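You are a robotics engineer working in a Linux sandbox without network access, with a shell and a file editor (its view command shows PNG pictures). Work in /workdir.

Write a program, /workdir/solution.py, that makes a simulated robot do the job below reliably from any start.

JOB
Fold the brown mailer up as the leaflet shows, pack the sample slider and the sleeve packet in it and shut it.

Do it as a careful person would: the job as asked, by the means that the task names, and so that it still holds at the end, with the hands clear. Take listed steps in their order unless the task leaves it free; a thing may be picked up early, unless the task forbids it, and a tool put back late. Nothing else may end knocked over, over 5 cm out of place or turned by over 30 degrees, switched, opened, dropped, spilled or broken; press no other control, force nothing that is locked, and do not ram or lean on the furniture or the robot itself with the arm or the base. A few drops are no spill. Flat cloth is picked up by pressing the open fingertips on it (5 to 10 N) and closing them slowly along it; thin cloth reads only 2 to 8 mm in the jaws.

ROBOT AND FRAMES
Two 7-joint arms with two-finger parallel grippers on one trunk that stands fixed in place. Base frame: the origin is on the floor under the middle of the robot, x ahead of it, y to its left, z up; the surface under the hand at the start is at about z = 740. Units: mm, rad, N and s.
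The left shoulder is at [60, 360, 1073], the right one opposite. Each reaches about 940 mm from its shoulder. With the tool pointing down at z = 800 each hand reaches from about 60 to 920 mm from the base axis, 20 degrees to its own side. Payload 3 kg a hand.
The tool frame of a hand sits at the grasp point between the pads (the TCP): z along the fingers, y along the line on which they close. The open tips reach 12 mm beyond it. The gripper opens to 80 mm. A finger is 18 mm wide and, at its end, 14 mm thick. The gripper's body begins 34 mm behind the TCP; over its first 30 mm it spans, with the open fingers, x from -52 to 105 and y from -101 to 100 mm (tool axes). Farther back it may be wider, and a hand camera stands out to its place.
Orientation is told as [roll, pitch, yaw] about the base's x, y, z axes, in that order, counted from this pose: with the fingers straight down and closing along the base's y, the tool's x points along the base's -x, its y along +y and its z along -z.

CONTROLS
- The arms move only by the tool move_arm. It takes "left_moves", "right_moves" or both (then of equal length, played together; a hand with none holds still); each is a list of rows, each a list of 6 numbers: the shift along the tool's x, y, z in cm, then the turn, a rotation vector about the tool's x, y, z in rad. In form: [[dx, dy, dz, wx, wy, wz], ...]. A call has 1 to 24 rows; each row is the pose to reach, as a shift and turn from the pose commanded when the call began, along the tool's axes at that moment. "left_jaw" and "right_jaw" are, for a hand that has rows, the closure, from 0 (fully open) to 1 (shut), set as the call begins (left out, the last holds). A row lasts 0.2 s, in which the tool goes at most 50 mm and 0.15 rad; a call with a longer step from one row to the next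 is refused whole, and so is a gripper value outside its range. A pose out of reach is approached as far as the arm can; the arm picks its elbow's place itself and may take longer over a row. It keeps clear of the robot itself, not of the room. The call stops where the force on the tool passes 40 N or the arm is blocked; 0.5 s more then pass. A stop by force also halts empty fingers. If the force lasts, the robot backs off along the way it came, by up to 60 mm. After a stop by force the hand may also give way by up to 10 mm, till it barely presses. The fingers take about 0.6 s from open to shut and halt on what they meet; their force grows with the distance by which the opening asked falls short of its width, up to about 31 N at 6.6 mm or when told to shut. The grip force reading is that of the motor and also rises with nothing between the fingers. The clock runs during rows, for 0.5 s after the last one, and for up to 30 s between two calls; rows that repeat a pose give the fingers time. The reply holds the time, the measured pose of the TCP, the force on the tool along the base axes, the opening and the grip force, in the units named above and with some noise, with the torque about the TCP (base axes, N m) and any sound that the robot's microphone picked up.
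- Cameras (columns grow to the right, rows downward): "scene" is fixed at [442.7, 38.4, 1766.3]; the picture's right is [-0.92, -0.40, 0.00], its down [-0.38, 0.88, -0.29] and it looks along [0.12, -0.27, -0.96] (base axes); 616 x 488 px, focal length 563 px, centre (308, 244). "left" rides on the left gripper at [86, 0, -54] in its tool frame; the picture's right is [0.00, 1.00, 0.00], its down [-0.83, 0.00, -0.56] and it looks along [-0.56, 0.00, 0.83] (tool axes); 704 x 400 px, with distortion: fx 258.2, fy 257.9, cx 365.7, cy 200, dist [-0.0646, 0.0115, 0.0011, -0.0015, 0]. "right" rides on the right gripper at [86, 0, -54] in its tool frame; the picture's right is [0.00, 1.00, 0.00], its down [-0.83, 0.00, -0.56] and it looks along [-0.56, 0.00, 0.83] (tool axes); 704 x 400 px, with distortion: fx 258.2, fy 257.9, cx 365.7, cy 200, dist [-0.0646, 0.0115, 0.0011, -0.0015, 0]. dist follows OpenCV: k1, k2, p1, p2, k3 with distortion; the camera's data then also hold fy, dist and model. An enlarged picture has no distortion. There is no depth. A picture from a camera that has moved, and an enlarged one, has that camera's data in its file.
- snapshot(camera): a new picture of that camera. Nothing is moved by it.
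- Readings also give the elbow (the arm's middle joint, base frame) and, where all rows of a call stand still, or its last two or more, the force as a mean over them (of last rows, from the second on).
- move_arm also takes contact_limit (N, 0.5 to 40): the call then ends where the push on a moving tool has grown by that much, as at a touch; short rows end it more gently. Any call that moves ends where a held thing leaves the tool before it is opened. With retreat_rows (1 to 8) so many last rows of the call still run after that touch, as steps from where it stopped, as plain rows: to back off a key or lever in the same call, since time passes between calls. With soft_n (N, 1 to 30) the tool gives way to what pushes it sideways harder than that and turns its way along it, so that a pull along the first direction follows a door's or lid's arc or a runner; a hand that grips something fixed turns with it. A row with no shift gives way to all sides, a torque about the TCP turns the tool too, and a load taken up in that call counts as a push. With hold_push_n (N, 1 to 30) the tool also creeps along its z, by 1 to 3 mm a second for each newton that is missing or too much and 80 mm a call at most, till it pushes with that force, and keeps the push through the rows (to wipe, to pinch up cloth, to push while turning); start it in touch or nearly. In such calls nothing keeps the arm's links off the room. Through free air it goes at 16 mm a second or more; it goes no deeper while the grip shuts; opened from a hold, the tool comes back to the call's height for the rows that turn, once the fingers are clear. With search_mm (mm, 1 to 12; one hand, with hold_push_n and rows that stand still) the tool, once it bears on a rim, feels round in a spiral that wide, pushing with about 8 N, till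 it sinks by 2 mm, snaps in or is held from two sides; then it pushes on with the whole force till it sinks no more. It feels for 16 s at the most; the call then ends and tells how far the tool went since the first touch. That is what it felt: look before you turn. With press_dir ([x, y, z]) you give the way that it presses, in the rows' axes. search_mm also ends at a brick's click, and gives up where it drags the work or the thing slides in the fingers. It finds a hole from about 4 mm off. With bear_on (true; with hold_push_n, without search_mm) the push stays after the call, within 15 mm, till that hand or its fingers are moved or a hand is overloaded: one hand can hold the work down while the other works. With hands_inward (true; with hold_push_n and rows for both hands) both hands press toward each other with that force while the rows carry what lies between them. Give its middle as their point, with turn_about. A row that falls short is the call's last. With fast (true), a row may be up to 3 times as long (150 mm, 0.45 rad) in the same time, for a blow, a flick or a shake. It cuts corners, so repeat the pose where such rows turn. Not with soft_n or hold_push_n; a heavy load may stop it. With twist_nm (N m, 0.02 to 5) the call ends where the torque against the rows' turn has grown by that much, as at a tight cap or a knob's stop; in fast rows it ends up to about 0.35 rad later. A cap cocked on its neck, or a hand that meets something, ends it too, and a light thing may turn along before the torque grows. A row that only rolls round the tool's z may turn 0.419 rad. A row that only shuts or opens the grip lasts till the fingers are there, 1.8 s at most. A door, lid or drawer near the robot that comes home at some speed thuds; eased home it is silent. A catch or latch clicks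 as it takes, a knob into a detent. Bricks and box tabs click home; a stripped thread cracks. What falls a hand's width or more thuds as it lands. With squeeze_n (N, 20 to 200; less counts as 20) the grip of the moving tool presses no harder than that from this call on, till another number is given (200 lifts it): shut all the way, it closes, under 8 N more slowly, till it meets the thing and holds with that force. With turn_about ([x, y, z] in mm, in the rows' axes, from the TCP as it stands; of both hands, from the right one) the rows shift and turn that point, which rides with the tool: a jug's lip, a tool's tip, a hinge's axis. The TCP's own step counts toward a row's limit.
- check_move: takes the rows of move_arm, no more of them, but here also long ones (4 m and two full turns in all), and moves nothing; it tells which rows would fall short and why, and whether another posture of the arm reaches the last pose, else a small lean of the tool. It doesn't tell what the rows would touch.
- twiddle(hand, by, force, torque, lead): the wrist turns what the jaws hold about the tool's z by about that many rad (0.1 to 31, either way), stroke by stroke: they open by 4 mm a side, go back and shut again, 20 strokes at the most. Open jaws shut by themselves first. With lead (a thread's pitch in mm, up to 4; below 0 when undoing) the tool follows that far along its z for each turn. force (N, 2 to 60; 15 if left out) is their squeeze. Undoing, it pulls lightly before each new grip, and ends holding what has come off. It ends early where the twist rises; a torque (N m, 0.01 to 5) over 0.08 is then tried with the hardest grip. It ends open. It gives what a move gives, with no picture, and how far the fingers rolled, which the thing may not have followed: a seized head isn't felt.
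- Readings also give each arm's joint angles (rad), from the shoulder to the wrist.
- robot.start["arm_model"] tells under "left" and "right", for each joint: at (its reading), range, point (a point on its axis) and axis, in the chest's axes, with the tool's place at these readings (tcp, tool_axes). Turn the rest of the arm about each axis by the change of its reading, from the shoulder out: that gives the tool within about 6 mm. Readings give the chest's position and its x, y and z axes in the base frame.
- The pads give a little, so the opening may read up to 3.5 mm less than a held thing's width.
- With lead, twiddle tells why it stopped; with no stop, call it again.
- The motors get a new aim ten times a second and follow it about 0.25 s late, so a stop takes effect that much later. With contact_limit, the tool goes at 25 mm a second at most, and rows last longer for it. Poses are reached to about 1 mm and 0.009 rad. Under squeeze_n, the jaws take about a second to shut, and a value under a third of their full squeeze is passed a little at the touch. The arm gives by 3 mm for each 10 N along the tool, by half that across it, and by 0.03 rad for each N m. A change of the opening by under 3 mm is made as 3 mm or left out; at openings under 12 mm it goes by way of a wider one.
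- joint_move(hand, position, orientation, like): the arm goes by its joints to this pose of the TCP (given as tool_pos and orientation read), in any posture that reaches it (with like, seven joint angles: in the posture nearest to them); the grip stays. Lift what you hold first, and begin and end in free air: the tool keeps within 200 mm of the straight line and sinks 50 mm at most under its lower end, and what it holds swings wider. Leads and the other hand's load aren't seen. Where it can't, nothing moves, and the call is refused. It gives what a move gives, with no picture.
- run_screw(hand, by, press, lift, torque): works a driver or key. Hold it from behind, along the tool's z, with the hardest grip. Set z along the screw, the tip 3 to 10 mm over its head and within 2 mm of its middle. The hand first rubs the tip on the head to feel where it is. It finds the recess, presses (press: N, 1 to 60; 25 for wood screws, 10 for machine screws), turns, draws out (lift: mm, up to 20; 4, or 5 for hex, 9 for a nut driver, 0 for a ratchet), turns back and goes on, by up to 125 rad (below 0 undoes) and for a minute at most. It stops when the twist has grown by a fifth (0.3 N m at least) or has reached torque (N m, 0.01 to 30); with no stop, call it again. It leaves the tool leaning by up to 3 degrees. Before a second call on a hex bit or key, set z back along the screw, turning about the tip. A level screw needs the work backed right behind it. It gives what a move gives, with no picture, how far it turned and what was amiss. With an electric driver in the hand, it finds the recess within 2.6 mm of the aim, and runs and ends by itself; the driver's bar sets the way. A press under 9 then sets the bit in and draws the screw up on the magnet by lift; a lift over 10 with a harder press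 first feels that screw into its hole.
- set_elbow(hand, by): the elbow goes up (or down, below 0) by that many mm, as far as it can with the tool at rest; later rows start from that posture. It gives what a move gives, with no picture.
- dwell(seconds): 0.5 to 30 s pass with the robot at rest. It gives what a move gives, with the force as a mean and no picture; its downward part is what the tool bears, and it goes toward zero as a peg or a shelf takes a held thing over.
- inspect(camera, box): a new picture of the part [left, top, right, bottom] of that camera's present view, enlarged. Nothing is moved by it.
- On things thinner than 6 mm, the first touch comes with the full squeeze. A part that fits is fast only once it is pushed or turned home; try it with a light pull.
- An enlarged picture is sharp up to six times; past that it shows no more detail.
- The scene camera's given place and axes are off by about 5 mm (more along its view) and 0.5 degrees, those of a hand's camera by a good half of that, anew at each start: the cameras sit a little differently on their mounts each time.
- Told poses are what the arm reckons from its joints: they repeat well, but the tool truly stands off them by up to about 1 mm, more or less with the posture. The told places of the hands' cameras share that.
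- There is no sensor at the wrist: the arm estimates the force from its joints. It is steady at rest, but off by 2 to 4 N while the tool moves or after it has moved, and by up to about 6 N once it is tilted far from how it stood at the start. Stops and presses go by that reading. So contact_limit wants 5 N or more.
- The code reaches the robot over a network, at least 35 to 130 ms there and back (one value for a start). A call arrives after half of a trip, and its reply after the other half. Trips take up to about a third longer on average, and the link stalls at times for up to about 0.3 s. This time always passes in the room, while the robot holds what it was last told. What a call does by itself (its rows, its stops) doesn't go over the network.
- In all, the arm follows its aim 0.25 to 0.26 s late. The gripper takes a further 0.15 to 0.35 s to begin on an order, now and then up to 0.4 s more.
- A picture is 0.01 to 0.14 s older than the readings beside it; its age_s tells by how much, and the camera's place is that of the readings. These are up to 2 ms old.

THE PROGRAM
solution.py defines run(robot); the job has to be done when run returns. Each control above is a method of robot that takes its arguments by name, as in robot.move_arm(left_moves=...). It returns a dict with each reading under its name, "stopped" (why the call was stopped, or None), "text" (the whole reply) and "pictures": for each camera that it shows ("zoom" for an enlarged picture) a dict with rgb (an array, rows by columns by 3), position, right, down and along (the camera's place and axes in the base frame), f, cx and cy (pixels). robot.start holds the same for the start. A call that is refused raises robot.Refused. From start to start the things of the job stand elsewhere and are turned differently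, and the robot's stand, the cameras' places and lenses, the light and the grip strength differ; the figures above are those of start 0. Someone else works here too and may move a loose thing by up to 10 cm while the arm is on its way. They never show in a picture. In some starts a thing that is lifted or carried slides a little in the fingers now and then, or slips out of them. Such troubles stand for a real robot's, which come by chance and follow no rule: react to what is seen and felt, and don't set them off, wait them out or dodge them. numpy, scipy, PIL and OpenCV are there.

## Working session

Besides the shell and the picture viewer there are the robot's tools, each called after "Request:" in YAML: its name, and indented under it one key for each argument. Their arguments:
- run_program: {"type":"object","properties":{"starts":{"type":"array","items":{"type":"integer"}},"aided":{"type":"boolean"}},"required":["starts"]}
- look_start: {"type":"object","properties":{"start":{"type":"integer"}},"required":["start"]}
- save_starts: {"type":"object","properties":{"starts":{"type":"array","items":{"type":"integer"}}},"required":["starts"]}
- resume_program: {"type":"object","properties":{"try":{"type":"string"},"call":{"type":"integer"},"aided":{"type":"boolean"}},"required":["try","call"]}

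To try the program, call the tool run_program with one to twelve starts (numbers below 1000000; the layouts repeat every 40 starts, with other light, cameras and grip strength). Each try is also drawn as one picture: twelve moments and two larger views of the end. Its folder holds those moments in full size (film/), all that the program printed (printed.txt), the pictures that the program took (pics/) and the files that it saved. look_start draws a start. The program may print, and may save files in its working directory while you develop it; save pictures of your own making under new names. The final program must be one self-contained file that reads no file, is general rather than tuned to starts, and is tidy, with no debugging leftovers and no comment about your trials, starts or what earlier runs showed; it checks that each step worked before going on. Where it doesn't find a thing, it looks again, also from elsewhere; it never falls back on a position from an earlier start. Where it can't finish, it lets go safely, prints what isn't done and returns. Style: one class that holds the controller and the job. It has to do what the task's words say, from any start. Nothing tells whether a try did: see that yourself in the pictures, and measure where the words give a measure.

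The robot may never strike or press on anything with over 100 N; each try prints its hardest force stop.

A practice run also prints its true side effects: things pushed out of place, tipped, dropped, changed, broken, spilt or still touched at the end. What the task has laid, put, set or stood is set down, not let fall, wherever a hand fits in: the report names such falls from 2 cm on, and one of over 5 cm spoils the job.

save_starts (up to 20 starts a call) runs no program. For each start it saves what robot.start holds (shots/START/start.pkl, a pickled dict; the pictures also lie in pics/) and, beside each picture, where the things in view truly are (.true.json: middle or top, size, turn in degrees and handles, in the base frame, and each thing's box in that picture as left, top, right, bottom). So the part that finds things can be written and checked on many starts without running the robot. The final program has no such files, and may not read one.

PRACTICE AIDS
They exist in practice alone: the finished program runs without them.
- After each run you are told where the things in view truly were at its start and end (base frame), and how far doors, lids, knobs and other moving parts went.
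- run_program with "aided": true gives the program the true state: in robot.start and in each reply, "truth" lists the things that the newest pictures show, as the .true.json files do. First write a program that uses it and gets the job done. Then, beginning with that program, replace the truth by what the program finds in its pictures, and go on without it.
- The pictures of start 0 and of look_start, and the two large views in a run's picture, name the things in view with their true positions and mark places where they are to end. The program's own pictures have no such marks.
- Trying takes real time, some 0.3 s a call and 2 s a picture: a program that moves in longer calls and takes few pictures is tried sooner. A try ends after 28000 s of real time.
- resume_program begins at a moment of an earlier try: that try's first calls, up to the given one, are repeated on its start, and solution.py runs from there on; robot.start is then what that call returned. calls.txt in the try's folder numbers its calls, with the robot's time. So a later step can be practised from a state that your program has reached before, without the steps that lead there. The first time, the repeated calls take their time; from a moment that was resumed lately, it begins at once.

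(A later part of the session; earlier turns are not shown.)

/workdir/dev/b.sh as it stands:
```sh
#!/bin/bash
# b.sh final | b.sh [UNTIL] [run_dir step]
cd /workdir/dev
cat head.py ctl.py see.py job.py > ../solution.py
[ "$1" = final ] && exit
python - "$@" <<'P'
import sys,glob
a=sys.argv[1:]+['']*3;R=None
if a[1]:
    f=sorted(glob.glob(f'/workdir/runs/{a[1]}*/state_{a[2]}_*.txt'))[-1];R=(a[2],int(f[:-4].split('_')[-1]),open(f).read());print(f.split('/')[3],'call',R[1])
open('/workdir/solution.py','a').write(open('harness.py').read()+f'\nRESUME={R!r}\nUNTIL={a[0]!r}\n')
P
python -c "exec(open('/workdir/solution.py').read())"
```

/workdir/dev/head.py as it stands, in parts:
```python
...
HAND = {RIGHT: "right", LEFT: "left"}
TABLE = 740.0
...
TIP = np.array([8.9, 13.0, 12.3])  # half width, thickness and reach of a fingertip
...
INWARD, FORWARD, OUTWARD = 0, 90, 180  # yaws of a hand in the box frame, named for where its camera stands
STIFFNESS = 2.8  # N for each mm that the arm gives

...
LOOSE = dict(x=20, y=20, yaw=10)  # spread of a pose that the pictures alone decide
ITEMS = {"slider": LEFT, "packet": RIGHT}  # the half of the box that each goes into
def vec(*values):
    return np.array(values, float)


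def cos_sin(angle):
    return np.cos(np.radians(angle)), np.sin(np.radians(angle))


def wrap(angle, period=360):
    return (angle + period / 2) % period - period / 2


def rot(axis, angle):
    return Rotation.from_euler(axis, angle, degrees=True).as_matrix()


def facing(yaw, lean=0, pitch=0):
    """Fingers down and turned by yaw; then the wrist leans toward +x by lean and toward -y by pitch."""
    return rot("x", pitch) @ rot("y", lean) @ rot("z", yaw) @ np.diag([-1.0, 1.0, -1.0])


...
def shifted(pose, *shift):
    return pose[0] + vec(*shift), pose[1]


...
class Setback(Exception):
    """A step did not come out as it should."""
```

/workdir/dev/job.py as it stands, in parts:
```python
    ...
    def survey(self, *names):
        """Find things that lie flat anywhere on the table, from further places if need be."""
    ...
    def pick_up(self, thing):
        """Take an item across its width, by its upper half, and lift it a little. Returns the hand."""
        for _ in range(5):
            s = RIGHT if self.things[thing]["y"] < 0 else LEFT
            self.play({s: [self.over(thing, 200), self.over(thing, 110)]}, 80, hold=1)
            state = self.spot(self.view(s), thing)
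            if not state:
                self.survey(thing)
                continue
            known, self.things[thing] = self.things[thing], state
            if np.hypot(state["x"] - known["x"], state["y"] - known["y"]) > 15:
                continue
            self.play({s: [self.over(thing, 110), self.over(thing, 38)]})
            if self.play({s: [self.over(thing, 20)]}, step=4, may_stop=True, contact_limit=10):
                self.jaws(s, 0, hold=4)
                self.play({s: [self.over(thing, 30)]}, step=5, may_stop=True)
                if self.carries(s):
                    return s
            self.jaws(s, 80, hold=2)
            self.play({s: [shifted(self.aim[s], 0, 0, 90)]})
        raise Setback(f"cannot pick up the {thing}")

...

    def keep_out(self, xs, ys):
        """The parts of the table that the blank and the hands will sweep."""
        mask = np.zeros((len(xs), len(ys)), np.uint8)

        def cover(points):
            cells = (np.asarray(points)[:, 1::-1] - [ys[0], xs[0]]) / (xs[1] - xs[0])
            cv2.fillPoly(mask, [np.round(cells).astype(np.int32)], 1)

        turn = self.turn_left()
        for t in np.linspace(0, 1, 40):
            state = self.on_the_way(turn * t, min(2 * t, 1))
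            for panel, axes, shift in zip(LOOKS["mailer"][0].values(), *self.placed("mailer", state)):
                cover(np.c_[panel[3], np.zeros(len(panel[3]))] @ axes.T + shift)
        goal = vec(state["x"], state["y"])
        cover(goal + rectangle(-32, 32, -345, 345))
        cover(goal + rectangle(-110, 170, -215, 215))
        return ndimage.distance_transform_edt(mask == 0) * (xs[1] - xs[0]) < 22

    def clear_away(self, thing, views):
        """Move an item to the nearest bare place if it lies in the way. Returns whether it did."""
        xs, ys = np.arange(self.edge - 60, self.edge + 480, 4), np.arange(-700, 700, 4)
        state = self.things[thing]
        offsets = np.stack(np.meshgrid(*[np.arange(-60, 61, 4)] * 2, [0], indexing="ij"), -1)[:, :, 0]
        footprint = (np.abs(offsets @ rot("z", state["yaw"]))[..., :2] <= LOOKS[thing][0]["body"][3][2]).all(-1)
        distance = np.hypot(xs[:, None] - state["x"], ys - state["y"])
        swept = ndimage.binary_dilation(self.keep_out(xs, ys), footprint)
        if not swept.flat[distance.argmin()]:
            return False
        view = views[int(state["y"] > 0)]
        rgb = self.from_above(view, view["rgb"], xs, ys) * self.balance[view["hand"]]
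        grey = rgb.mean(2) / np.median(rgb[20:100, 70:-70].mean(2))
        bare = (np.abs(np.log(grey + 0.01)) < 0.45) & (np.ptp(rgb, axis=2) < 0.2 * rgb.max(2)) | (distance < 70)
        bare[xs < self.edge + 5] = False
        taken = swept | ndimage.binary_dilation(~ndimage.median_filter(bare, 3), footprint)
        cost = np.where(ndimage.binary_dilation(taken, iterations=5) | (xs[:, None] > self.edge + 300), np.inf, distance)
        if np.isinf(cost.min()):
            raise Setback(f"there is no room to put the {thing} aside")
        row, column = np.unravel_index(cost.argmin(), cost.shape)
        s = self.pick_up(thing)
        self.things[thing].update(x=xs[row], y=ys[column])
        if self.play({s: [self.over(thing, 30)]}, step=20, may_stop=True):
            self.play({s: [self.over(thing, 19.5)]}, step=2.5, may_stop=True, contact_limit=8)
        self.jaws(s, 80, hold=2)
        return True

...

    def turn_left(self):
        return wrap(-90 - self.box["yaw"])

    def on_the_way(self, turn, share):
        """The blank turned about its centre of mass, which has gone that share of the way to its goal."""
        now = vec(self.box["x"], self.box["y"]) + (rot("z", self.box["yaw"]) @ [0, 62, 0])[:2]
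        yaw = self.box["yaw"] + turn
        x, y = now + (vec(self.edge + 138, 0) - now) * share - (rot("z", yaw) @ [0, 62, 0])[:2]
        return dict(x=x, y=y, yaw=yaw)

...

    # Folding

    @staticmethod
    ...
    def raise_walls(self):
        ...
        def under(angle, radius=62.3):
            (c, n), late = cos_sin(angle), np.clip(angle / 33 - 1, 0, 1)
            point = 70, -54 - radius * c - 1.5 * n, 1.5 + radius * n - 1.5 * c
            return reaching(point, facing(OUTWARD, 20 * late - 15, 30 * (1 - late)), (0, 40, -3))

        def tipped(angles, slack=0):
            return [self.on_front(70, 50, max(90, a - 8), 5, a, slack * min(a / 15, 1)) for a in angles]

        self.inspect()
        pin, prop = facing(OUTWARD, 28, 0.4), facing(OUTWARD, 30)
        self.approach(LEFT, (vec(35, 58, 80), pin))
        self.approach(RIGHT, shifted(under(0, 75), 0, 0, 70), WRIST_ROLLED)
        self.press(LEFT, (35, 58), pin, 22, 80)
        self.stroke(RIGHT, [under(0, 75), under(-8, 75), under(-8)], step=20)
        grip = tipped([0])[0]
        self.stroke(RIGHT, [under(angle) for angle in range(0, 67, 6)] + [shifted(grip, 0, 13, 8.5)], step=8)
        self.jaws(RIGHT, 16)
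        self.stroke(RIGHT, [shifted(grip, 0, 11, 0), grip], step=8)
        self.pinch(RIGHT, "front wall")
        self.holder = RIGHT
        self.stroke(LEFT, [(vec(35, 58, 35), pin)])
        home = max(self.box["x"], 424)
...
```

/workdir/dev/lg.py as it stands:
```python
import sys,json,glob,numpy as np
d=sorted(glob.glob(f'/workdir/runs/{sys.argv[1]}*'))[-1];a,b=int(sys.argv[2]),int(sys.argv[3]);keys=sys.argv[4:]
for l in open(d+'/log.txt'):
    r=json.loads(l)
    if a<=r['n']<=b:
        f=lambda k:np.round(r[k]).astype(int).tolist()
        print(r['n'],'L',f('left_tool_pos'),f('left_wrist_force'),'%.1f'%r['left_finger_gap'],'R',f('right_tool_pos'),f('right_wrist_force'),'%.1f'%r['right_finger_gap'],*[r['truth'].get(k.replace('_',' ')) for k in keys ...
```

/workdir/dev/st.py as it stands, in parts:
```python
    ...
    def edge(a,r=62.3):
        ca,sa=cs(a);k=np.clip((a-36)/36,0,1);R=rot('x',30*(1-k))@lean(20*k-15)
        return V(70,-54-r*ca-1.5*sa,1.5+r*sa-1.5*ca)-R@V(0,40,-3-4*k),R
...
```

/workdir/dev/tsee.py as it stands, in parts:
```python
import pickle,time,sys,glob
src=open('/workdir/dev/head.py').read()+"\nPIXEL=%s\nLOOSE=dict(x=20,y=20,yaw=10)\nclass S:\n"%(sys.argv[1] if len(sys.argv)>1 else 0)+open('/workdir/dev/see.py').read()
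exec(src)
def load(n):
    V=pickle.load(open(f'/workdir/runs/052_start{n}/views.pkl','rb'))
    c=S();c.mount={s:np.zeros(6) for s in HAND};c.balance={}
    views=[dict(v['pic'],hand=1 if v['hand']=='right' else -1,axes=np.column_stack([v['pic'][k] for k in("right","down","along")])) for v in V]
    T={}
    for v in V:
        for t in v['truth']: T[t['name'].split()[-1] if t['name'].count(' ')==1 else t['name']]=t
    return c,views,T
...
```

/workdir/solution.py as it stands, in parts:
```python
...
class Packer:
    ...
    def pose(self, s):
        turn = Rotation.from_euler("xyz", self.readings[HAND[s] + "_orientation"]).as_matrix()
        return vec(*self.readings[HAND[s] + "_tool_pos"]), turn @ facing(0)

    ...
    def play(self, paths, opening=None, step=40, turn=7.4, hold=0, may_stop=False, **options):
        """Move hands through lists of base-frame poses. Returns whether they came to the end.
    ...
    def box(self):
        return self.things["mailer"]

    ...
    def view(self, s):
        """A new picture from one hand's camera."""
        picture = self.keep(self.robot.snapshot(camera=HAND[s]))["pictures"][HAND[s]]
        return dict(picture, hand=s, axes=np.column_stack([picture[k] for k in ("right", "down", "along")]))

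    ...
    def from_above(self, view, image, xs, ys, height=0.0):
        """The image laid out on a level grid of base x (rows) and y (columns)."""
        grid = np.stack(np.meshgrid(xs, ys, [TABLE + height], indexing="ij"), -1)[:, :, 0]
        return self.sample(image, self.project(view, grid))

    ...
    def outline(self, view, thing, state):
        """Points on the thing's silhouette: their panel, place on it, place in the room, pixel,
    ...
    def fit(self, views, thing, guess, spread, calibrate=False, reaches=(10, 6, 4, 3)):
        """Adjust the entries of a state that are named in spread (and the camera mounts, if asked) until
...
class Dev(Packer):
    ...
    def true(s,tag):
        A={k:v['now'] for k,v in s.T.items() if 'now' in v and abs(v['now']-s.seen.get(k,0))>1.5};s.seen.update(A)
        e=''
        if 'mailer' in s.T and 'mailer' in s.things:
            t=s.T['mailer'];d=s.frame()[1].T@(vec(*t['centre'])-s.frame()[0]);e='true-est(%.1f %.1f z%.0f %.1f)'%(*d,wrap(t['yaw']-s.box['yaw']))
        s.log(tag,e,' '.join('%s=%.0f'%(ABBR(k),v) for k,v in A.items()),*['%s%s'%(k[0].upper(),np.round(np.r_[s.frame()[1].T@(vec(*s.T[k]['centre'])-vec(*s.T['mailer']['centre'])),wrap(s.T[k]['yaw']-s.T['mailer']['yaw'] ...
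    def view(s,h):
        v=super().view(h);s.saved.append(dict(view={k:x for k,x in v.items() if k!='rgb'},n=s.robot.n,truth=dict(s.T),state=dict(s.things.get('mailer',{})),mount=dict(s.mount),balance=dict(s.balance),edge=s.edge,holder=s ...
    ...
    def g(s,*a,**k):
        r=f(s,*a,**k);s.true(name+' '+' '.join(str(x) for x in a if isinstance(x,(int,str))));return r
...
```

```bash
cd /workdir; python dev/lg.py 062_start16 49 50 | cut -c1-80; python - <<'E'
p='dev/job.py';s=open(p).read()
a=s.index('    def turn_left(self):');b=s.index('    # Folding\n')
s=s[:a]+'''    def goal(self):
        """Where the floor's middle lies when the front wall overhangs with room for the hand under it."""
        return np.clip(380, self.edge + 76, self.edge + 94)

    def course(self, turn, pull, count):
        """States of the blank as it turns about its centre of mass, which goes to pull short of its goal."""
        def lever(yaw):
            return 62 * vec(*cos_sin(yaw + 90))

        start = vec(self.box["x"], self.box["y"]) + lever(self.box["yaw"])
        travel = vec(self.goal() + 62 - pull, 0) - start
        states = []
        for t in np.linspace(0, 1, count + 1):
            yaw = self.box["yaw"] + turn * t
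            x, y = start + travel * min(t * (2 if abs(turn) > 40 else 1), 1) - lever(yaw)
            states.append(dict(x=x, y=y, yaw=yaw))
        return states

    @staticmethod
    def notch(state, corner, clearance):
        """Where a shut hand stands in the notch between an ear and a side of the blank."""
        c, n = cos_sin(state["yaw"])
        axes = np.array([[c, -n], [n, c]])
        return vec(state["x"], state["y"]) + axes @ (corner * (vec(139.7, 55.5) + clearance + TIP[:2] @ np.abs(axes)))

    def plan_slide(self):
        """The notch for the right hand, the turn and the pull that bring the blank furthest in one go."""
        def slack(state, corner):
            right, left = self.notch(state, corner, 1), self.notch(state, -corner, 1)
            stretch = max(np.linalg.norm(left - SHOULDER), np.linalg.norm(right * [1, -1] - SHOULDER))
            return min(REACH - stretch, min(left[0], right[0]) - 240, (left - right)[1] - 70)

        wanted, plans = wrap(-90 - self.box["yaw"]), []
        for corner in (vec(1, 1), vec(1, -1), vec(-1, 1), vec(-1, -1)):
            for pull in (0, 28, 55):
                for turn in np.linspace(wanted, 0, int(abs(wanted) / 4) + 2):
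                    room = min(slack(state, corner) for state in self.course(turn, pull, 12))
                    if room > 0:
                        plans.append((abs(wanted - turn) + pull / 4 - room / 1000, corner, turn, pull))
                        break
        if not plans:
            raise Setback("the blank lies out of reach")
        return min(plans, key=lambda plan: plan[0])[1:]

    def herd(self, corner, turn, pull):
        """Slide and turn the blank with a fingertip in each of two opposite notches of its outline."""
        def tips(states, clearance, heights):
            return {s: [(vec(*self.notch(state, corner * s, clearance), TABLE + TIP[2] + heights[s]), facing(0))
                        for state in states] for s in HAND}

        def skim(states, clearance, **how):
            done = self.play(tips(states, clearance, heights), may_stop=True, **how)
            for s in HAND:
                heights[s] += 0.8 * (TABLE + TIP[2] + 1.3 - self.pose(s)[0][2])
            return done

        self.play({s: [(vec(self.box["x"], self.box["y"] - 250 * s, TABLE + 180), facing(0))] for s in HAND})
        self.play(tips([self.box], 12, dict.fromkeys(HAND, 110)), may_stop=True)
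        state, share = self.fit([self.view(s) for s in HAND], "mailer", self.box, LOOSE)
        if share < 0.6 or distance(state, self.box) > 6:
            return
        self.things["mailer"] = state
        legs = int((np.radians(abs(turn)) * 200 + distance(state, self.course(turn, pull, 1)[1])) / 40) + 1
        course = self.course(turn, pull, 4 * legs)
        heights = dict.fromkeys(HAND, 1.3)
        if (self.play(tips([state], 12, dict.fromkeys(HAND, 10)), 0, may_stop=True)
                and skim([state], 12) and skim([state], 12) and skim([state], 1, step=4)
                and all(skim(course[first:first + 4], 1) for first in range(1, len(course), 4))):
            self.play(tips(course[-1:], 5, dict.fromkeys(HAND, 13)), may_stop=True)
        self.play({s: [shifted(self.aim[s], 0, 0, 100)] for s in HAND}, may_stop=True)

    def lay_out(self):
        """Lay the blank with its lid away from the robot and its front wall over the table's edge."""
        for _ in range(14):
            views = self.survey("mailer", *ITEMS)
            plan = self.plan_slide()
            if any(self.clear_away(thing, views, self.course(*plan[1:], 40)) for thing in ITEMS):
                continue
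            if abs(wrap(self.box["yaw"] + 90)) < 2.5 and abs(self.box["x"] - self.goal() - 1) < 5 and abs(self.box["y"]) < 12:
                return
            self.herd(*plan)
        raise Setback("cannot bring the blank to the table's edge")

'''+s[b:]
s=s.replace('def keep_out(self, xs, ys):','def keep_out(self, xs, ys, course):').replace('''        turn = self.turn_left()
        for t in np.linspace(0, 1, 40):
            state = self.on_the_way(turn * t, min(2 * t, 1))
''','''        for state in course + [dict(x=x, y=0, yaw=-90) for x in (self.goal(), max(self.goal() - 108, 424))]:
''').replace('''        goal = vec(state["x"], state["y"])
''','''        goal = vec(max(self.goal(), 424), 0)
''').replace('def clear_away(self, thing, views):','def clear_away(self, thing, views, course):').replace('self.keep_out(xs, ys), footprint','self.keep_out(xs, ys, course), footprint')
s=s.replace('distance = np.hypot(xs[:, None]','away = np.hypot(xs[:, None]').replace('distance.argmin()','away.argmin()').replace('(distance < 70)','(away < 70)').replace('np.inf, distance)','np.inf, away)')
s=s.replace('np.hypot(state["x"] - known["x"], state["y"] - known["y"]) > 15','distance(state, known) > 15').replace('under(0, 75)','under(0, 73)').replace('under(-8, 75)','under(-8, 73)')
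open(p,'w').write(s)
p='dev/head.py';s=open(p).read()
s=s.replace('STIFFNESS = 2.8','SHOULDER = np.array([60.0, 360.0])\nREACH = 785.0  # over the table from a shoulder, with the fingers down\nSTIFFNESS = 2.8')
s=s.replace('def rot(axis','def distance(a, b):\n    return np.hypot(a["x"] - b["x"], a["y"] - b["y"])\n\n\ndef rot(axis')
open(p,'w').write(s)
E
dev/b.sh; cat > dev/tplan.py <<'E'
import pickle,json
exec(open('/workdir/solution.py').read())
class R: pass
for k in range(40):
    r=R();r.start=pickle.load(open(f'/workdir/shots/{k}/start.pkl','rb'));c=Packer(r)
    V=[dict(p,hand=s,axes=np.column_stack([p[q] for q in("right","down","along")])) for s in HAND for p in [r.start['pictures'][HAND[s]]]]
    sc=r.start['pictures']['scene'];sc=dict(sc,hand=1,axes=np.column_stack([sc[q] for q in("right","down","along")]),dist=[0]*5,fy=sc['f'])
    xs,ys=np.arange(240,600,1.),np.arange(-420,421,6.);g=c.from_above(sc,sc['rgb'].astype(np.float32).mean(2),xs,ys);d=g[6:]-g[:-6];c.edge=xs[3+np.percentile(d,60,axis=1).argmax()]
    T=[t for cam in('scene','left','right') for t in (lambda j:j if isinstance(j,list) else j.get('things',j))(json.load(open(f'/workdir/shots/{k}/pics/000_{cam}.true.json'))) if t['name']=='brown mailer']
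    if not T: print(k,'?');continue
    t=T[0];c.things['mailer']=dict(x=t['centre'][0],y=t['centre'][1],yaw=t['yaw']);out=[]
    for i in range(8):
        if abs(wrap(c.box['yaw']+90))<1 and abs(c.box['x']-c.goal())<2: break
        try: co,tu,pu=c.plan_slide()
        except Setback as e: out.append('NONE');break
        out.append('%.0f/%d'%(tu,pu));c.things['mailer']=c.course(tu,pu,1)[1]
    print(k,'e%d'%c.edge,t['yaw'],*out,end=' | ')
E
python dev/tplan.py
```

```text
49 L [779, 16, 754] [-3, 1, 2] 0.0 R [487, -139, 753] [1, -3, 0] 0.0
50 L [778, 11, 754] [-2, 0, 1] 0.0 R [479, -130, 754] [0, -2, 0] 0.0
0 e377 -168.0 78/0 | 1 e346 -170.0 80/0 | 2 e344 -158.0 68/0 | 3 e336 -85.0 -5/0 | 4 e445 -117.0 27/0 | 5 e293 -94.0 4/0 | 6 e344 90.0 -102/0 -78/0 | 7 e297 -106.0 16/0 | 8 e435 -116.0 26/0 | 9 e383 -82.0 -8/0 | 10 e398 147.0 44/0 79/0 | 11 e353 -38.0 -52/0 | 12 e381 70.0 -82/0 -78/0 | 13 e337 -70.0 -20/0 | 14 e346 -125.0 35/0 | 15 e430 -125.0 35/0 | 16 e500 56.0 -67/55 -79/0 | 17 e387 -121.0 31/0 | 18 e500 -117.0 27/0 | 19 e391 -67.0 -23/0 | 20 e348 51.0 -63/0 -78/0 | 21 e294 -116.0 26/0 | 22 e341 -117.0 27/0 | 23 e293 -62.0 -28/0 | 24 e296 -96.0 6/0 | 25 e438 177.0 16/0 78/0 | 26 e339 -77.0 -13/0 | 27 e332 -93.0 3/0 | 28 e329 -78.0 -12/0 | 29 e348 -61.0 -29/0 | 30 e388 -146.0 56/0 | 31 e336 52.0 -63/0 -79/0 | 32 e288 -79.0 -11/0 | 33 e400 -65.0 -25/0 | 34 e383 -87.0 -3/0 | 35 e359 -109.0 19/0 | 36 e284 -59.0 -31/0 | 37 e439 -78.0 -12/0 | 38 e439 43.0 -55/0 -78/0 | 39 e287 -103.0 13/0 | 
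```

```bash
cd /workdir; ls; wc -l dev/head.py dev/ctl.py dev/see.py dev/job.py solution.py; cat dev/b.sh; cat dev/head.py dev/ctl.py
```

```text
dev
pics
runs
shots
solution.py
start0
   123 dev/head.py
   142 dev/ctl.py
   218 dev/see.py
   561 dev/job.py
  1102 solution.py
  2146 total
#!/bin/bash
# b.sh final | b.sh [UNTIL] [run_dir step]
cd /workdir/dev
cat head.py ctl.py see.py job.py > ../solution.py
[ "$1" = final ] && exit
python - "$@" <<'P'
import sys,glob
a=sys.argv[1:]+['']*3;R=None
if a[1]:
    f=sorted(glob.glob(f'/workdir/runs/{a[1]}*/state_{a[2]}_*.txt'))[-1];R=(a[2],int(f[:-4].split('_')[-1]),open(f).read());print(f.split('/')[3],'call',R[1])
open('/workdir/solution.py','a').write(open('harness.py').read()+f'\nRESUME={R!r}\nUNTIL={a[0]!r}\n')
P
python -c "exec(open('/workdir/solution.py').read())"
"""Fold the brown mailer, pack the slider and the sleeve packet in it and shut it.

Lengths are in mm and angles in degrees. The box frame has its origin on the table under the middle
of the mailer's floor, y toward the lid and z up. Folding motions are written in that frame for the
right hand; the left hand plays their mirror image.
"""
import re

import cv2
import numpy as np
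from scipy import ndimage
from scipy.spatial.transform import Rotation

RIGHT, LEFT = 1, -1
HAND = {RIGHT: "right", LEFT: "left"}
TABLE = 740.0
CARD = 3.0
TIP = np.array([8.9, 13.0, 12.3])  # half width, thickness and reach of a fingertip
CAMERA = np.array([86.0, 0.0, -54.0])
INWARD, FORWARD, OUTWARD = 0, 90, 180  # yaws of a hand in the box frame, named for where its camera stands
SHOULDER = np.array([60.0, 360.0])
REACH = 785.0  # over the table from a shoulder, with the fingers down
STIFFNESS = 2.8  # N for each mm that the arm gives

# Postures to ask of joint_move
ELBOW_UP = [0.35, -0.1, 0.1, 2.5, 0.2, 0.8, -0.7]
WRIST_ROLLED = [0.5, 0.6, 0.0, 2.5, -1.5, 0.9, 0.7]
ELBOW_OUT = [-1.2, 0.6, 1.3, 2.5, 0.8, 1.0, 0.7]

LOOSE = dict(x=20, y=20, yaw=10)  # spread of a pose that the pictures alone decide
ITEMS = {"slider": LEFT, "packet": RIGHT}  # the half of the box that each goes into


def vec(*values):
    return np.array(values, float)


def cos_sin(angle):
    return np.cos(np.radians(angle)), np.sin(np.radians(angle))


def wrap(angle, period=360):
    return (angle + period / 2) % period - period / 2


def distance(a, b):
    return np.hypot(a["x"] - b["x"], a["y"] - b["y"])


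def rot(axis, angle):
    return Rotation.from_euler(axis, angle, degrees=True).as_matrix()


def facing(yaw, lean=0, pitch=0):
    """Fingers down and turned by yaw; then the wrist leans toward +x by lean and toward -y by pitch."""
    return rot("x", pitch) @ rot("y", lean) @ rot("z", yaw) @ np.diag([-1.0, 1.0, -1.0])


def reaching(point, axes, offset):
    """The pose that brings a place on the hand (offset, in tool axes) to a point."""
    return vec(*point) - axes @ vec(*offset), axes


def shifted(pose, *shift):
    return pose[0] + vec(*shift), pose[1]


def turned(pose, axis, angle, pivot):
    turn = rot(axis, angle)
    return vec(*pivot) + turn @ (pose[0] - vec(*pivot)), turn @ pose[1]


def mirrored(s, pose):
    flip = np.diag([s, 1.0, 1.0])
    return flip @ pose[0], flip @ pose[1] @ np.diag([1.0, s, 1.0])


def rectangle(x0, x1, y0, y1):
    return [(x0, y0), (x1, y0), (x1, y1), (x0, y1)]


def mailer_panels():
    """name: (parent, point on the crease, direction of the crease, outline in the flat blank)"""
    def both(half):
        return half + [(-x, y) for x, y in reversed(half)]

    ear = [(90, 57.2), (139.7, 57.2), (139.7, 99), (115, 113.4), (90, 115)]
    wing = [(82, 119), (92, 121.5), (101, 125.5), (110, 132), (120, 141.5), (136, 164), (136, 195.3), (82, 215.3)]
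    inner = [(163.1, 51), (224, 48.4), (224, 39), (226.4, 38), (226.4, 19), (224, 18)]
    panels = {
        "floor": (None, None, None, rectangle(-93.3, 93.3, -54, 54)),
        "front": ("floor", (0, -54), (-1, 0), both([(90, -54), (90, -117), (10.5, -117), (8, -110), (3, -106.8)])),
        "back": ("floor", (0, 54), (1, 0), rectangle(-90, 90, 54, 117)),
        "lid": ("back", (0, 117), (1, 0), rectangle(-82.3, 82.3, 117, 221.5)),
        "tuck": ("lid", (0, 221.5), (1, 0),
                 both([(77.2, 221.5), (77.2, 258), (75, 266), (70, 272.5), (63, 277), (56, 278.6)])),
    }
    for s, side in HAND.items():
        for name, parent, crease, outline in (
                ("front ear", "front", 90, [(x, -y) for x, y in ear]),
                ("back ear", "back", 90, ear),
                ("wing", "lid", 82, wing),
                ("outer", "floor", 93.3, rectangle(93.3, 156.3, -55.5, 55.5)),
                ("top", side + " outer", 156.3, rectangle(156.3, 163.1, -51, 51)),
                ("inner", side + " top", 163.1, inner + [(x, -y) for x, y in reversed(inner)])):
            panels[f"{side} {name}"] = (parent, (s * crease, 0), (0, -s), [(s * x, y) for x, y in outline])
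    return panels


def slab(length, width):
    return {"body": (None, None, None, rectangle(-length / 2, length / 2, -width / 2, width / 2))}


# What is matched in the pictures: panels, their thickness and the height of their middle.
LOOKS = {
    "mailer": (mailer_panels(), CARD, CARD / 2),
    "slider": (slab(90, 44), 18.0, 9.0),
    "packet": (slab(70, 44), 0.0, 19.0),
}


class Setback(Exception):
    """A step did not come out as it should."""


class Packer:
    def __init__(self, robot):
        self.robot = robot
        self.readings = robot.start
        self.aim = {s: self.pose(s) for s in HAND}
        self.mount = {s: np.zeros(6) for s in HAND}
        self.balance = {}
        self.edge = None
        self.things = {}
        self.holder = None
        self.clicks = 0

    # Moving

    def keep(self, reply):
        if "left_tool_pos" in reply:
            self.readings = reply
        self.clicks += sum(line.count("click") for line in reply["text"].splitlines() if line.startswith("heard"))
        return reply

    def pose(self, s):
        turn = Rotation.from_euler("xyz", self.readings[HAND[s] + "_orientation"]).as_matrix()
        return vec(*self.readings[HAND[s] + "_tool_pos"]), turn @ facing(0)

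    def gap(self, s):
        return self.readings[HAND[s] + "_finger_gap"]

    def wait(self, seconds):
        self.keep(self.robot.dwell(seconds=seconds))

    def rows(self, paths, step, turn):
        """Cut the paths of one or both hands into rows of at most step and turn."""
        rows = {s: [self.aim[s]] for s in paths}
        for goals in zip(*paths.values()):
            legs = {s: (rows[s][-1], goal[0] - rows[s][-1][0],
                        Rotation.from_matrix(rows[s][-1][1].T @ goal[1]).as_rotvec()) for s, goal in zip(paths, goals)}
            count = int(max(max(np.linalg.norm(shift) / step, np.degrees(np.linalg.norm(spin)) / turn)
                            for _, shift, spin in legs.values()) - 1e-6) + 1
            for s, ((place, axes), shift, spin) in legs.items():
                rows[s] += [(place + shift * t, axes @ Rotation.from_rotvec(spin * t).as_matrix())
                            for t in np.arange(1, count + 1) / count]
        return {s: rows[s][1:] for s in paths}

    def send(self, rows, **options):
        for s in rows:
            place, axes = self.aim[s]
            options[HAND[s] + "_moves"] = [
                [*((p - place) @ axes / 10).tolist(), *Rotation.from_matrix(axes.T @ r).as_rotvec().tolist()]
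                for p, r in rows[s]]
        return self.keep(self.robot.move_arm(**options))

    def play(self, paths, opening=None, step=40, turn=7.4, hold=0, may_stop=False, **options):
        """Move hands through lists of base-frame poses. Returns whether they came to the end.
        Card that slides out from between the fingers stops a call; the stroke then goes on from there."""
        rows = {s: path + path[-1:] * hold for s, path in self.rows(paths, step, turn).items()}
        jaws = {} if opening is None else {HAND[s] + "_jaw": 1 - opening / 80 for s in rows}
        chances = 3
        while any(rows.values()):
            reply = self.send({s: rows[s][:24] for s in rows}, **jaws, **options)
            if not reply["stopped"] and "short by" not in reply["text"]:
                self.aim.update({s: rows[s][:24][-1] for s in rows})
                rows, jaws = {s: rows[s][24:] for s in rows}, {}
                continue
            meant = dict(self.aim)
            self.aim.update({s: self.pose(s) for s in (HAND if reply["stopped"] else rows)})
            let_out = re.search(r"row (\d+).*left the tool", reply["stopped"] or "")
            if may_stop:
                return False
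            if not let_out or not chances:
                raise Setback(reply["stopped"] or "a pose is out of reach")
            chances -= 1
            rows = self.rows({s: rows[s][max(int(let_out[1]) - 1, 0):] if s in rows else [meant[s]] * len(
                next(iter(rows.values()))[max(int(let_out[1]) - 1, 0):]) for s in HAND}, step, turn)
        return True

    def swing_arm(self, s, pose, posture=ELBOW_UP):
        orientation = Rotation.from_matrix(pose[1] @ facing(0)).as_euler("xyz")
        reply = self.keep(self.robot.joint_move(hand=HAND[s], position=pose[0].tolist(),
                                                orientation=orientation.tolist(), like=posture))
        self.aim[s] = self.pose(s) if reply["stopped"] else pose
        if reply["stopped"]:
            raise Setback(reply["stopped"])

    def jaws(self, s, opening, hold=0):
        self.play({s: [self.aim[s]]}, opening, hold=hold)

    @property
    def box(self):
        return self.things["mailer"]

    def frame(self):
        return vec(self.box["x"], self.box["y"], TABLE), rot("z", self.box["yaw"])

    def to_base(self, s, pose):
        (origin, axes), (place, turn) = self.frame(), mirrored(s, pose)
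        return origin + axes @ place, axes @ turn

    def to_box(self, s, pose):
        origin, axes = self.frame()
        return mirrored(s, ((pose[0] - origin) @ axes, axes.T @ pose[1]))

    def here(self, s):
        return self.to_box(s, self.aim[s])

    def stroke(self, s, poses, opening=None, **how):
        """Move one hand through box-frame poses."""
        return self.play({s: [self.to_base(s, pose) for pose in poses]}, opening, **how)

    def withdraw(self, s):
        """Go up and out to the hand's own side, where the arm is free to change its posture."""
        place, axes = self.aim[s]
        station = vec(max(self.box["x"], 430), self.box["y"] - 290 * s, TABLE + 220)
        if np.linalg.norm(place - station) > 1:
            self.play({s: [(vec(*place[:2], max(place[2], TABLE + 110)), axes), (station, axes)]})
        return station

    def approach(self, s, pose, posture=ELBOW_UP):
        """Come to a box-frame pose from above, in a fresh posture."""
        self.swing_arm(s, (self.withdraw(s), self.to_base(s, pose)[1]), posture)
        self.stroke(s, [shifted(pose, 0, 0, max(110 - pose[0][2], 0)), pose])

    def press(self, s, point, axes, force, opening):
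        """Bear down on flat card with the lower fingertip."""
        pose = vec(*point, CARD + np.abs(axes[2]) @ (TIP + [0, opening / 2, 0])), axes
        self.stroke(s, [shifted(pose, 0, 0, 12)])
        self.stroke(s, [shifted(pose, 0, 0, 3)], step=5)
        self.stroke(s, [shifted(pose, 0, 0, -force / STIFFNESS)], step=1.2)

    def bear(self, s, force=10):
        """Raise or lower a hand that holds the box until it presses it on the table with this force."""
        for _ in range(5):
            missing = force - (self.pose(s)[0] - self.aim[s][0])[2] * STIFFNESS
            if abs(missing) < 2.5:
                return
            self.play({s: [shifted(self.aim[s], 0, 0, -min(missing / STIFFNESS, 4))]}, step=1.3)

    def pinch(self, s, what):
        self.jaws(s, 0, hold=5)
        if not 1.5 < self.gap(s) < 5:
            raise Setback(f"the fingers missed the {what}")
```

```bash
cd /workdir; cat dev/see.py
```

```text
    # Seeing

    def view(self, s):
        """A new picture from one hand's camera."""
        picture = self.keep(self.robot.snapshot(camera=HAND[s]))["pictures"][HAND[s]]
        return dict(picture, hand=s, axes=np.column_stack([picture[k] for k in ("right", "down", "along")]))

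    def camera(self, view, mount=None):
        """Place and axes of a view's camera, corrected for how it sits on its mount."""
        mount = self.mount[view["hand"]] if mount is None else mount
        return (view["position"] + view["axes"] @ mount[:3],
                view["axes"] @ Rotation.from_rotvec(np.radians(mount[3:])).as_matrix())

    def project(self, view, points, mount=None):
        place, axes = self.camera(view, mount)
        local = (points - place) @ axes
        x, y = np.moveaxis(np.clip(local[..., :2] / np.maximum(local[..., 2:], 1), -2, 2), -1, 0)
        k1, k2, p1, p2, k3 = view["dist"]
        r2 = x * x + y * y
        gain = 1 + r2 * (k1 + r2 * (k2 + r2 * k3))
        return np.stack([view["cx"] + view["f"] * (x * gain + 2 * p1 * x * y + p2 * (r2 + 2 * x * x)),
                         view["cy"] + view["fy"] * (y * gain + p1 * (r2 + 2 * y * y) + 2 * p2 * x * y)], -1) - 0.5

    @staticmethod
    def sample(image, pixels, outside=0.0):
        pixels = pixels.astype(np.float32)
        return cv2.remap(image, pixels[..., 0], pixels[..., 1], cv2.INTER_LINEAR, borderValue=[outside] * 3)

    def from_above(self, view, image, xs, ys, height=0.0):
        """The image laid out on a level grid of base x (rows) and y (columns)."""
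        grid = np.stack(np.meshgrid(xs, ys, [TABLE + height], indexing="ij"), -1)[:, :, 0]
        return self.sample(image, self.project(view, grid))

    def colour(self, view, thing):
        """How strongly each pixel shows the colour of a thing; the table gives 0 in light and shade."""
        if thing not in view:
            r, g, b = np.moveaxis(view["rgb"].astype(np.float32) * self.balance[view["hand"]], -1, 0)
            if thing == "mailer":
                strength = r - b
            elif thing == "slider":
                strength = b - np.maximum(r, g)
            else:
                scale = view["f"] / (view["position"][2] - TABLE)
                around = ndimage.percentile_filter(g[4::8, 4::8], 60, int(22 * scale) + 1)
                white = np.minimum(g, 1.25 * np.minimum(r, b)) - 1.1 * cv2.resize(around, g.shape[::-1])
                strength = np.maximum(white, 0) + 2 * np.maximum(g - np.maximum(r, b) - 3, 0)
                strength = ndimage.grey_closing(strength, int(7 * scale) | 1)
            view[thing] = np.maximum(strength, 0).astype(np.float32)
        return view[thing]

    def presence(self, view, thing):
        """Near 1 on a thing and near 0 elsewhere."""
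        level = view["rgb"].astype(np.float32) @ self.balance[view["hand"]] + 90
        return np.clip(cv2.GaussianBlur(self.colour(view, thing) / level, (0, 0), 0.8) * 12 - 0.5, 0, 1)

    @staticmethod
    def placed(thing, state):
        """Rotation and shift that take each panel from its flat outline to the base frame."""
        panels, _, height = LOOKS[thing]
        frames = {}
        for name, (parent, point, direction, _) in panels.items():
            if parent is None:
                frames[name] = rot("z", state["yaw"]), vec(state["x"], state["y"], TABLE + height)
                continue
            turn = Rotation.from_rotvec(vec(*direction, 0) * np.radians(state.get(name, 0))).as_matrix()
            axes, shift = frames[parent]
            frames[name] = axes @ turn, shift + axes @ (vec(*point, 0) - turn @ vec(*point, 0))
        return np.array([f[0] for f in frames.values()]), np.array([f[1] for f in frames.values()])

    def outline(self, view, thing, state):
        """Points on the thing's silhouette: their panel, place on it, place in the room, pixel,
        outward direction in the picture and the width in pixels of the cut edge that shows there."""
        panels, thickness, _ = LOOKS[thing]
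        eye = self.camera(view)[0]
        mask = np.zeros((2 * view["rgb"].shape[0], 2 * view["rgb"].shape[1]), np.float32)
        parts = []
        for index, (panel, axes, shift) in enumerate(zip(panels.values(), *self.placed(thing, state))):
            corners = np.c_[panel[3], np.zeros(len(panel[3]))]
            sides = np.roll(corners, -1, 0) - corners
            lengths = np.linalg.norm(sides, axis=1)
            counts = np.maximum(lengths / 3, 1).astype(int)
            points = np.vstack([c + np.outer((np.arange(n) + 0.5) / n, d) for c, d, n in zip(corners, sides, counts)])
            along = np.repeat(sides / lengths[:, None], counts, 0)
            outward = np.cross(along, [0, 0, np.sign(np.cross(corners, sides).sum())])
            ring = np.insert(points, np.cumsum(counts) - counts, corners, 0)
            for depth in np.linspace(-0.5, 0.5, 5) * thickness:
                pixels = self.project(view, (ring + [0, 0, depth]) @ axes.T + shift)
                cv2.fillPoly(mask, [np.round(pixels * 16).astype(np.int32)], 1, shift=3)
            to_eye = (eye - shift) @ axes - points
            cut = (outward * to_eye).sum(1) > 0
            points[:, 2] = np.sign(to_eye[:, 2]) * thickness / 2 * ~cut
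            world = points @ axes.T + shift
            pixel = self.project(view, world)
            normal = (self.project(view, world + along @ axes.T) - pixel) @ [[0, 1], [-1, 0]]
            normal /= np.linalg.norm(normal, axis=1, keepdims=True) + 1e-9
            normal *= np.sign(((self.project(view, world + outward @ axes.T) - pixel) * normal).sum(1))[:, None]
            width = cut * np.abs(((self.project(view, world + axes[:, 2] * thickness) - pixel) * normal).sum(1))
            parts.append((np.full(len(points), index), points, world, pixel, normal, width))
        index, points, world, pixel, normal, width = map(np.concatenate, zip(*parts))
        offsets = (width[:, None] / 2 + [2, 4, 1]) * [1, 1, -1]
        covered = self.sample(mask, 2 * (pixel[:, None] + normal[:, None] * offsets[..., None]), 0.5)
        keep = (covered[:, :2].max(1) < 0.1) & (covered[:, 2] > 0.9)
        return index[keep], points[keep], world[keep], pixel[keep], normal[keep], width[keep]

    def edges(self, view, thing, state, reach):
        """Pair silhouette points with the places within reach (pixels) where the thing's colour ends."""
        index, points, _, pixel, normal, width = self.outline(view, thing, state)
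        if not len(index):
            return index, points, pixel, normal, width, 0
        steps = np.arange(-reach - 2.5, reach + 2.6, 0.5)
        profile = self.sample(cv2.GaussianBlur(self.colour(view, thing), (0, 0), 0.6),
                              pixel[:, None] + normal[:, None] * steps[:, None], np.nan)
        slope = profile[:, :-2] - profile[:, 2:]
        before, here, after = slope[:, 3:-5], slope[:, 4:-4], slope[:, 5:-3]
        inside, beyond = profile[:, :-10], profile[:, 10:]
        valid = (here >= before) & (here > after) & (inside - beyond > 12) & (beyond < 0.5 * inside)
        score = np.where(valid, here * (1 - beyond / (inside + 1)) ** 2, 0)
        found = np.flatnonzero(score.max(1) > 0)
        best = found, score.argmax(1)[found]
        offset = steps[5:-5][best[1]] + 0.25 * (before - after)[best] / (before - 2 * here + after)[best]
        return (index[found], points[found], pixel[found] + normal[found] * offset[:, None], normal[found],
                width[found], len(index))

    def fit(self, views, thing, guess, spread, calibrate=False, reaches=(10, 6, 4, 3)):
        """Adjust the entries of a state that are named in spread (and the camera mounts, if asked) until
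        the silhouettes lie on the pictures' edges. Returns the state and the share of points that agree."""
        names = list(spread)
        hands = sorted({view["hand"] for view in views}) if calibrate else []
        prior = np.r_[[guess.get(name, 0) for name in names], np.zeros(6 * len(hands))]
        sigma = np.r_[list(spread.values()), [3, 3, 5, 0.3, 0.3, 0.3] * len(hands)]
        values = np.concatenate([prior[:len(names)]] + [self.mount[s] for s in hands])

        def unpack(values):
            return dict(guess, **dict(zip(names, values))), dict(zip(hands, values[len(names):].reshape(-1, 6)))

        def residuals(values):
            state, mounts = unpack(values)
            axes, shifts = self.placed(thing, state)
            misses = []
            for view, (index, points, pixel, normal, _, _) in zip(views, pairs):
                world = np.einsum("nij,nj->ni", axes[index], points) + shifts[index]
                misses.append(((self.project(view, world, mounts.get(view["hand"])) - pixel) * normal).sum(1))
            return np.concatenate(misses)

        for reach in reaches:
            pairs = [self.edges(view, thing, unpack(values)[0], reach) for view in views]
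            noise = np.hypot(reach / 6, np.concatenate([pair[4] for pair in pairs]) / 2)
            for _ in range(5):
                miss = residuals(values)
                slopes = np.column_stack([(residuals(values + d) - miss) * 100 for d in np.eye(len(values)) / 100])
                weighted = slopes.T * (0.02 if calibrate else 0.2) / (noise ** 2 + miss ** 2)
                values = values - np.linalg.solve(weighted @ slopes + np.diag(sigma ** -2.0),
                                                  weighted @ miss + (values - prior) / sigma ** 2)
            self.mount.update(unpack(values)[1])
        agree = np.sum(np.abs(residuals(values)) < 3 * noise)
        return unpack(values)[0], agree / max(sum(pair[5] for pair in pairs), 20)

    def search(self, view, thing, guess, span, turn, band):
        """The state within span and turn of the guess that has the most of the thing's colour a band's
        width inside its silhouette and the least outside."""
        _, _, world, pixel, normal, _ = self.outline(view, thing, guess)
        if not len(world):
            return guess
        place, axes = self.camera(view)
        chosen = slice(None, None, len(world) // 120 + 1)
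        middle = vec(guess["x"], guess["y"], 0)
        rays = (world - place)[chosen]
        across = normal[chosen] @ axes[:, :2].T
        across -= rays * ((across * rays).sum(1) / (rays * rays).sum(1))[:, None]
        across *= band / np.linalg.norm(across, axis=1, keepdims=True)
        if np.ptp(world[:, 2]) < 20:
            across -= rays * across[:, 2:] / rays[:, 2:]
        points = np.r_[world[chosen] - across, world[chosen] + across] - middle
        steps = np.arange(-span, span + 1e-3, 0.7 * band)
        shifts = np.stack(np.meshgrid(steps, steps, [0]), -1).reshape(-1, 3) + middle
        image = self.presence(view, thing)
        best = -np.inf, guess
        for yaw in np.arange(-turn, turn + 1e-3, 50 * band / np.linalg.norm(points[:, :2], axis=1).max()):
            seen = self.sample(image, self.project(view, points @ rot("z", yaw).T + shifts[:, None]))
            scores = seen @ np.repeat([1, -1], len(rays))
            if scores.max() > best[0]:
                x, y, _ = shifts[scores.argmax()]
                best = scores.max(), dict(guess, x=x, y=y, yaw=wrap(guess["yaw"] + yaw))
        return best[1]

    def spot(self, view, thing):
        """Look all over the table for a thing that lies flat; None if it does not show."""
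        xs, ys = np.arange(self.edge - 150, self.edge + 440, 2.0), np.arange(-750, 750, 2.0)
        image = self.from_above(view, self.presence(view, thing), xs, ys, LOOKS[thing][2])
        _, _, stats, middles = cv2.connectedComponentsWithStats((image > 0.3).astype(np.uint8))
        area, span, turn, band = (1e5, 90, 180, 18) if thing == "mailer" else (3800, 20, 90, 7)
        misfit = np.abs(np.log(4 * stats[1:, cv2.CC_STAT_AREA] / area))
        for blob in np.argsort(misfit)[:min(6, np.sum(misfit < 1.5))] + 1:
            guess = dict(x=xs[int(middles[blob, 1])], y=ys[int(middles[blob, 0])], yaw=0.0)
            state, share = self.fit([view], thing, self.search(view, thing, guess, span, turn, band), LOOSE)
            if share > 0.6 and (thing != "packet" or self.striped(view, state)):
                return state
        return None

    def striped(self, view, state):
        """Whether one long edge of a would-be packet is green and the other white."""
        axes, shift = (frames[0] for frames in self.placed("packet", state))
        grid = np.stack(np.meshgrid(np.arange(-30, 31, 3), [-17.5, 17.5], [0]), -1)[:, :, 0]
        rgb = self.sample(view["rgb"], self.project(view, grid @ axes.T + shift)) * self.balance[view["hand"]]
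        return np.ptp(np.median((rgb[..., 1] - rgb[..., 0]) / (rgb[..., 1] + 20), 1)) > 0.07

    def read_table(self, views):
        """Find the table's front edge and take each camera's white balance from the grey top."""
        xs, ys = np.arange(240, 600, 1.0), np.arange(-420, 421, 6.0)
        rises = []
        for view in views:
            grey = self.from_above(view, view["rgb"].astype(np.float32).mean(2), xs, ys)
            rises.append(grey[6:] - grey[:-6])
        self.edge = xs[3 + np.median(np.hstack(rises), 1).argmax()]
        for view in views:
            top = self.from_above(view, view["rgb"], np.arange(15, 400, 6.0) + self.edge, ys).reshape(-1, 3) + 1.0
            self.balance[view["hand"]] = np.median(top[:, 1:2] / top, 0).astype(np.float32)
```

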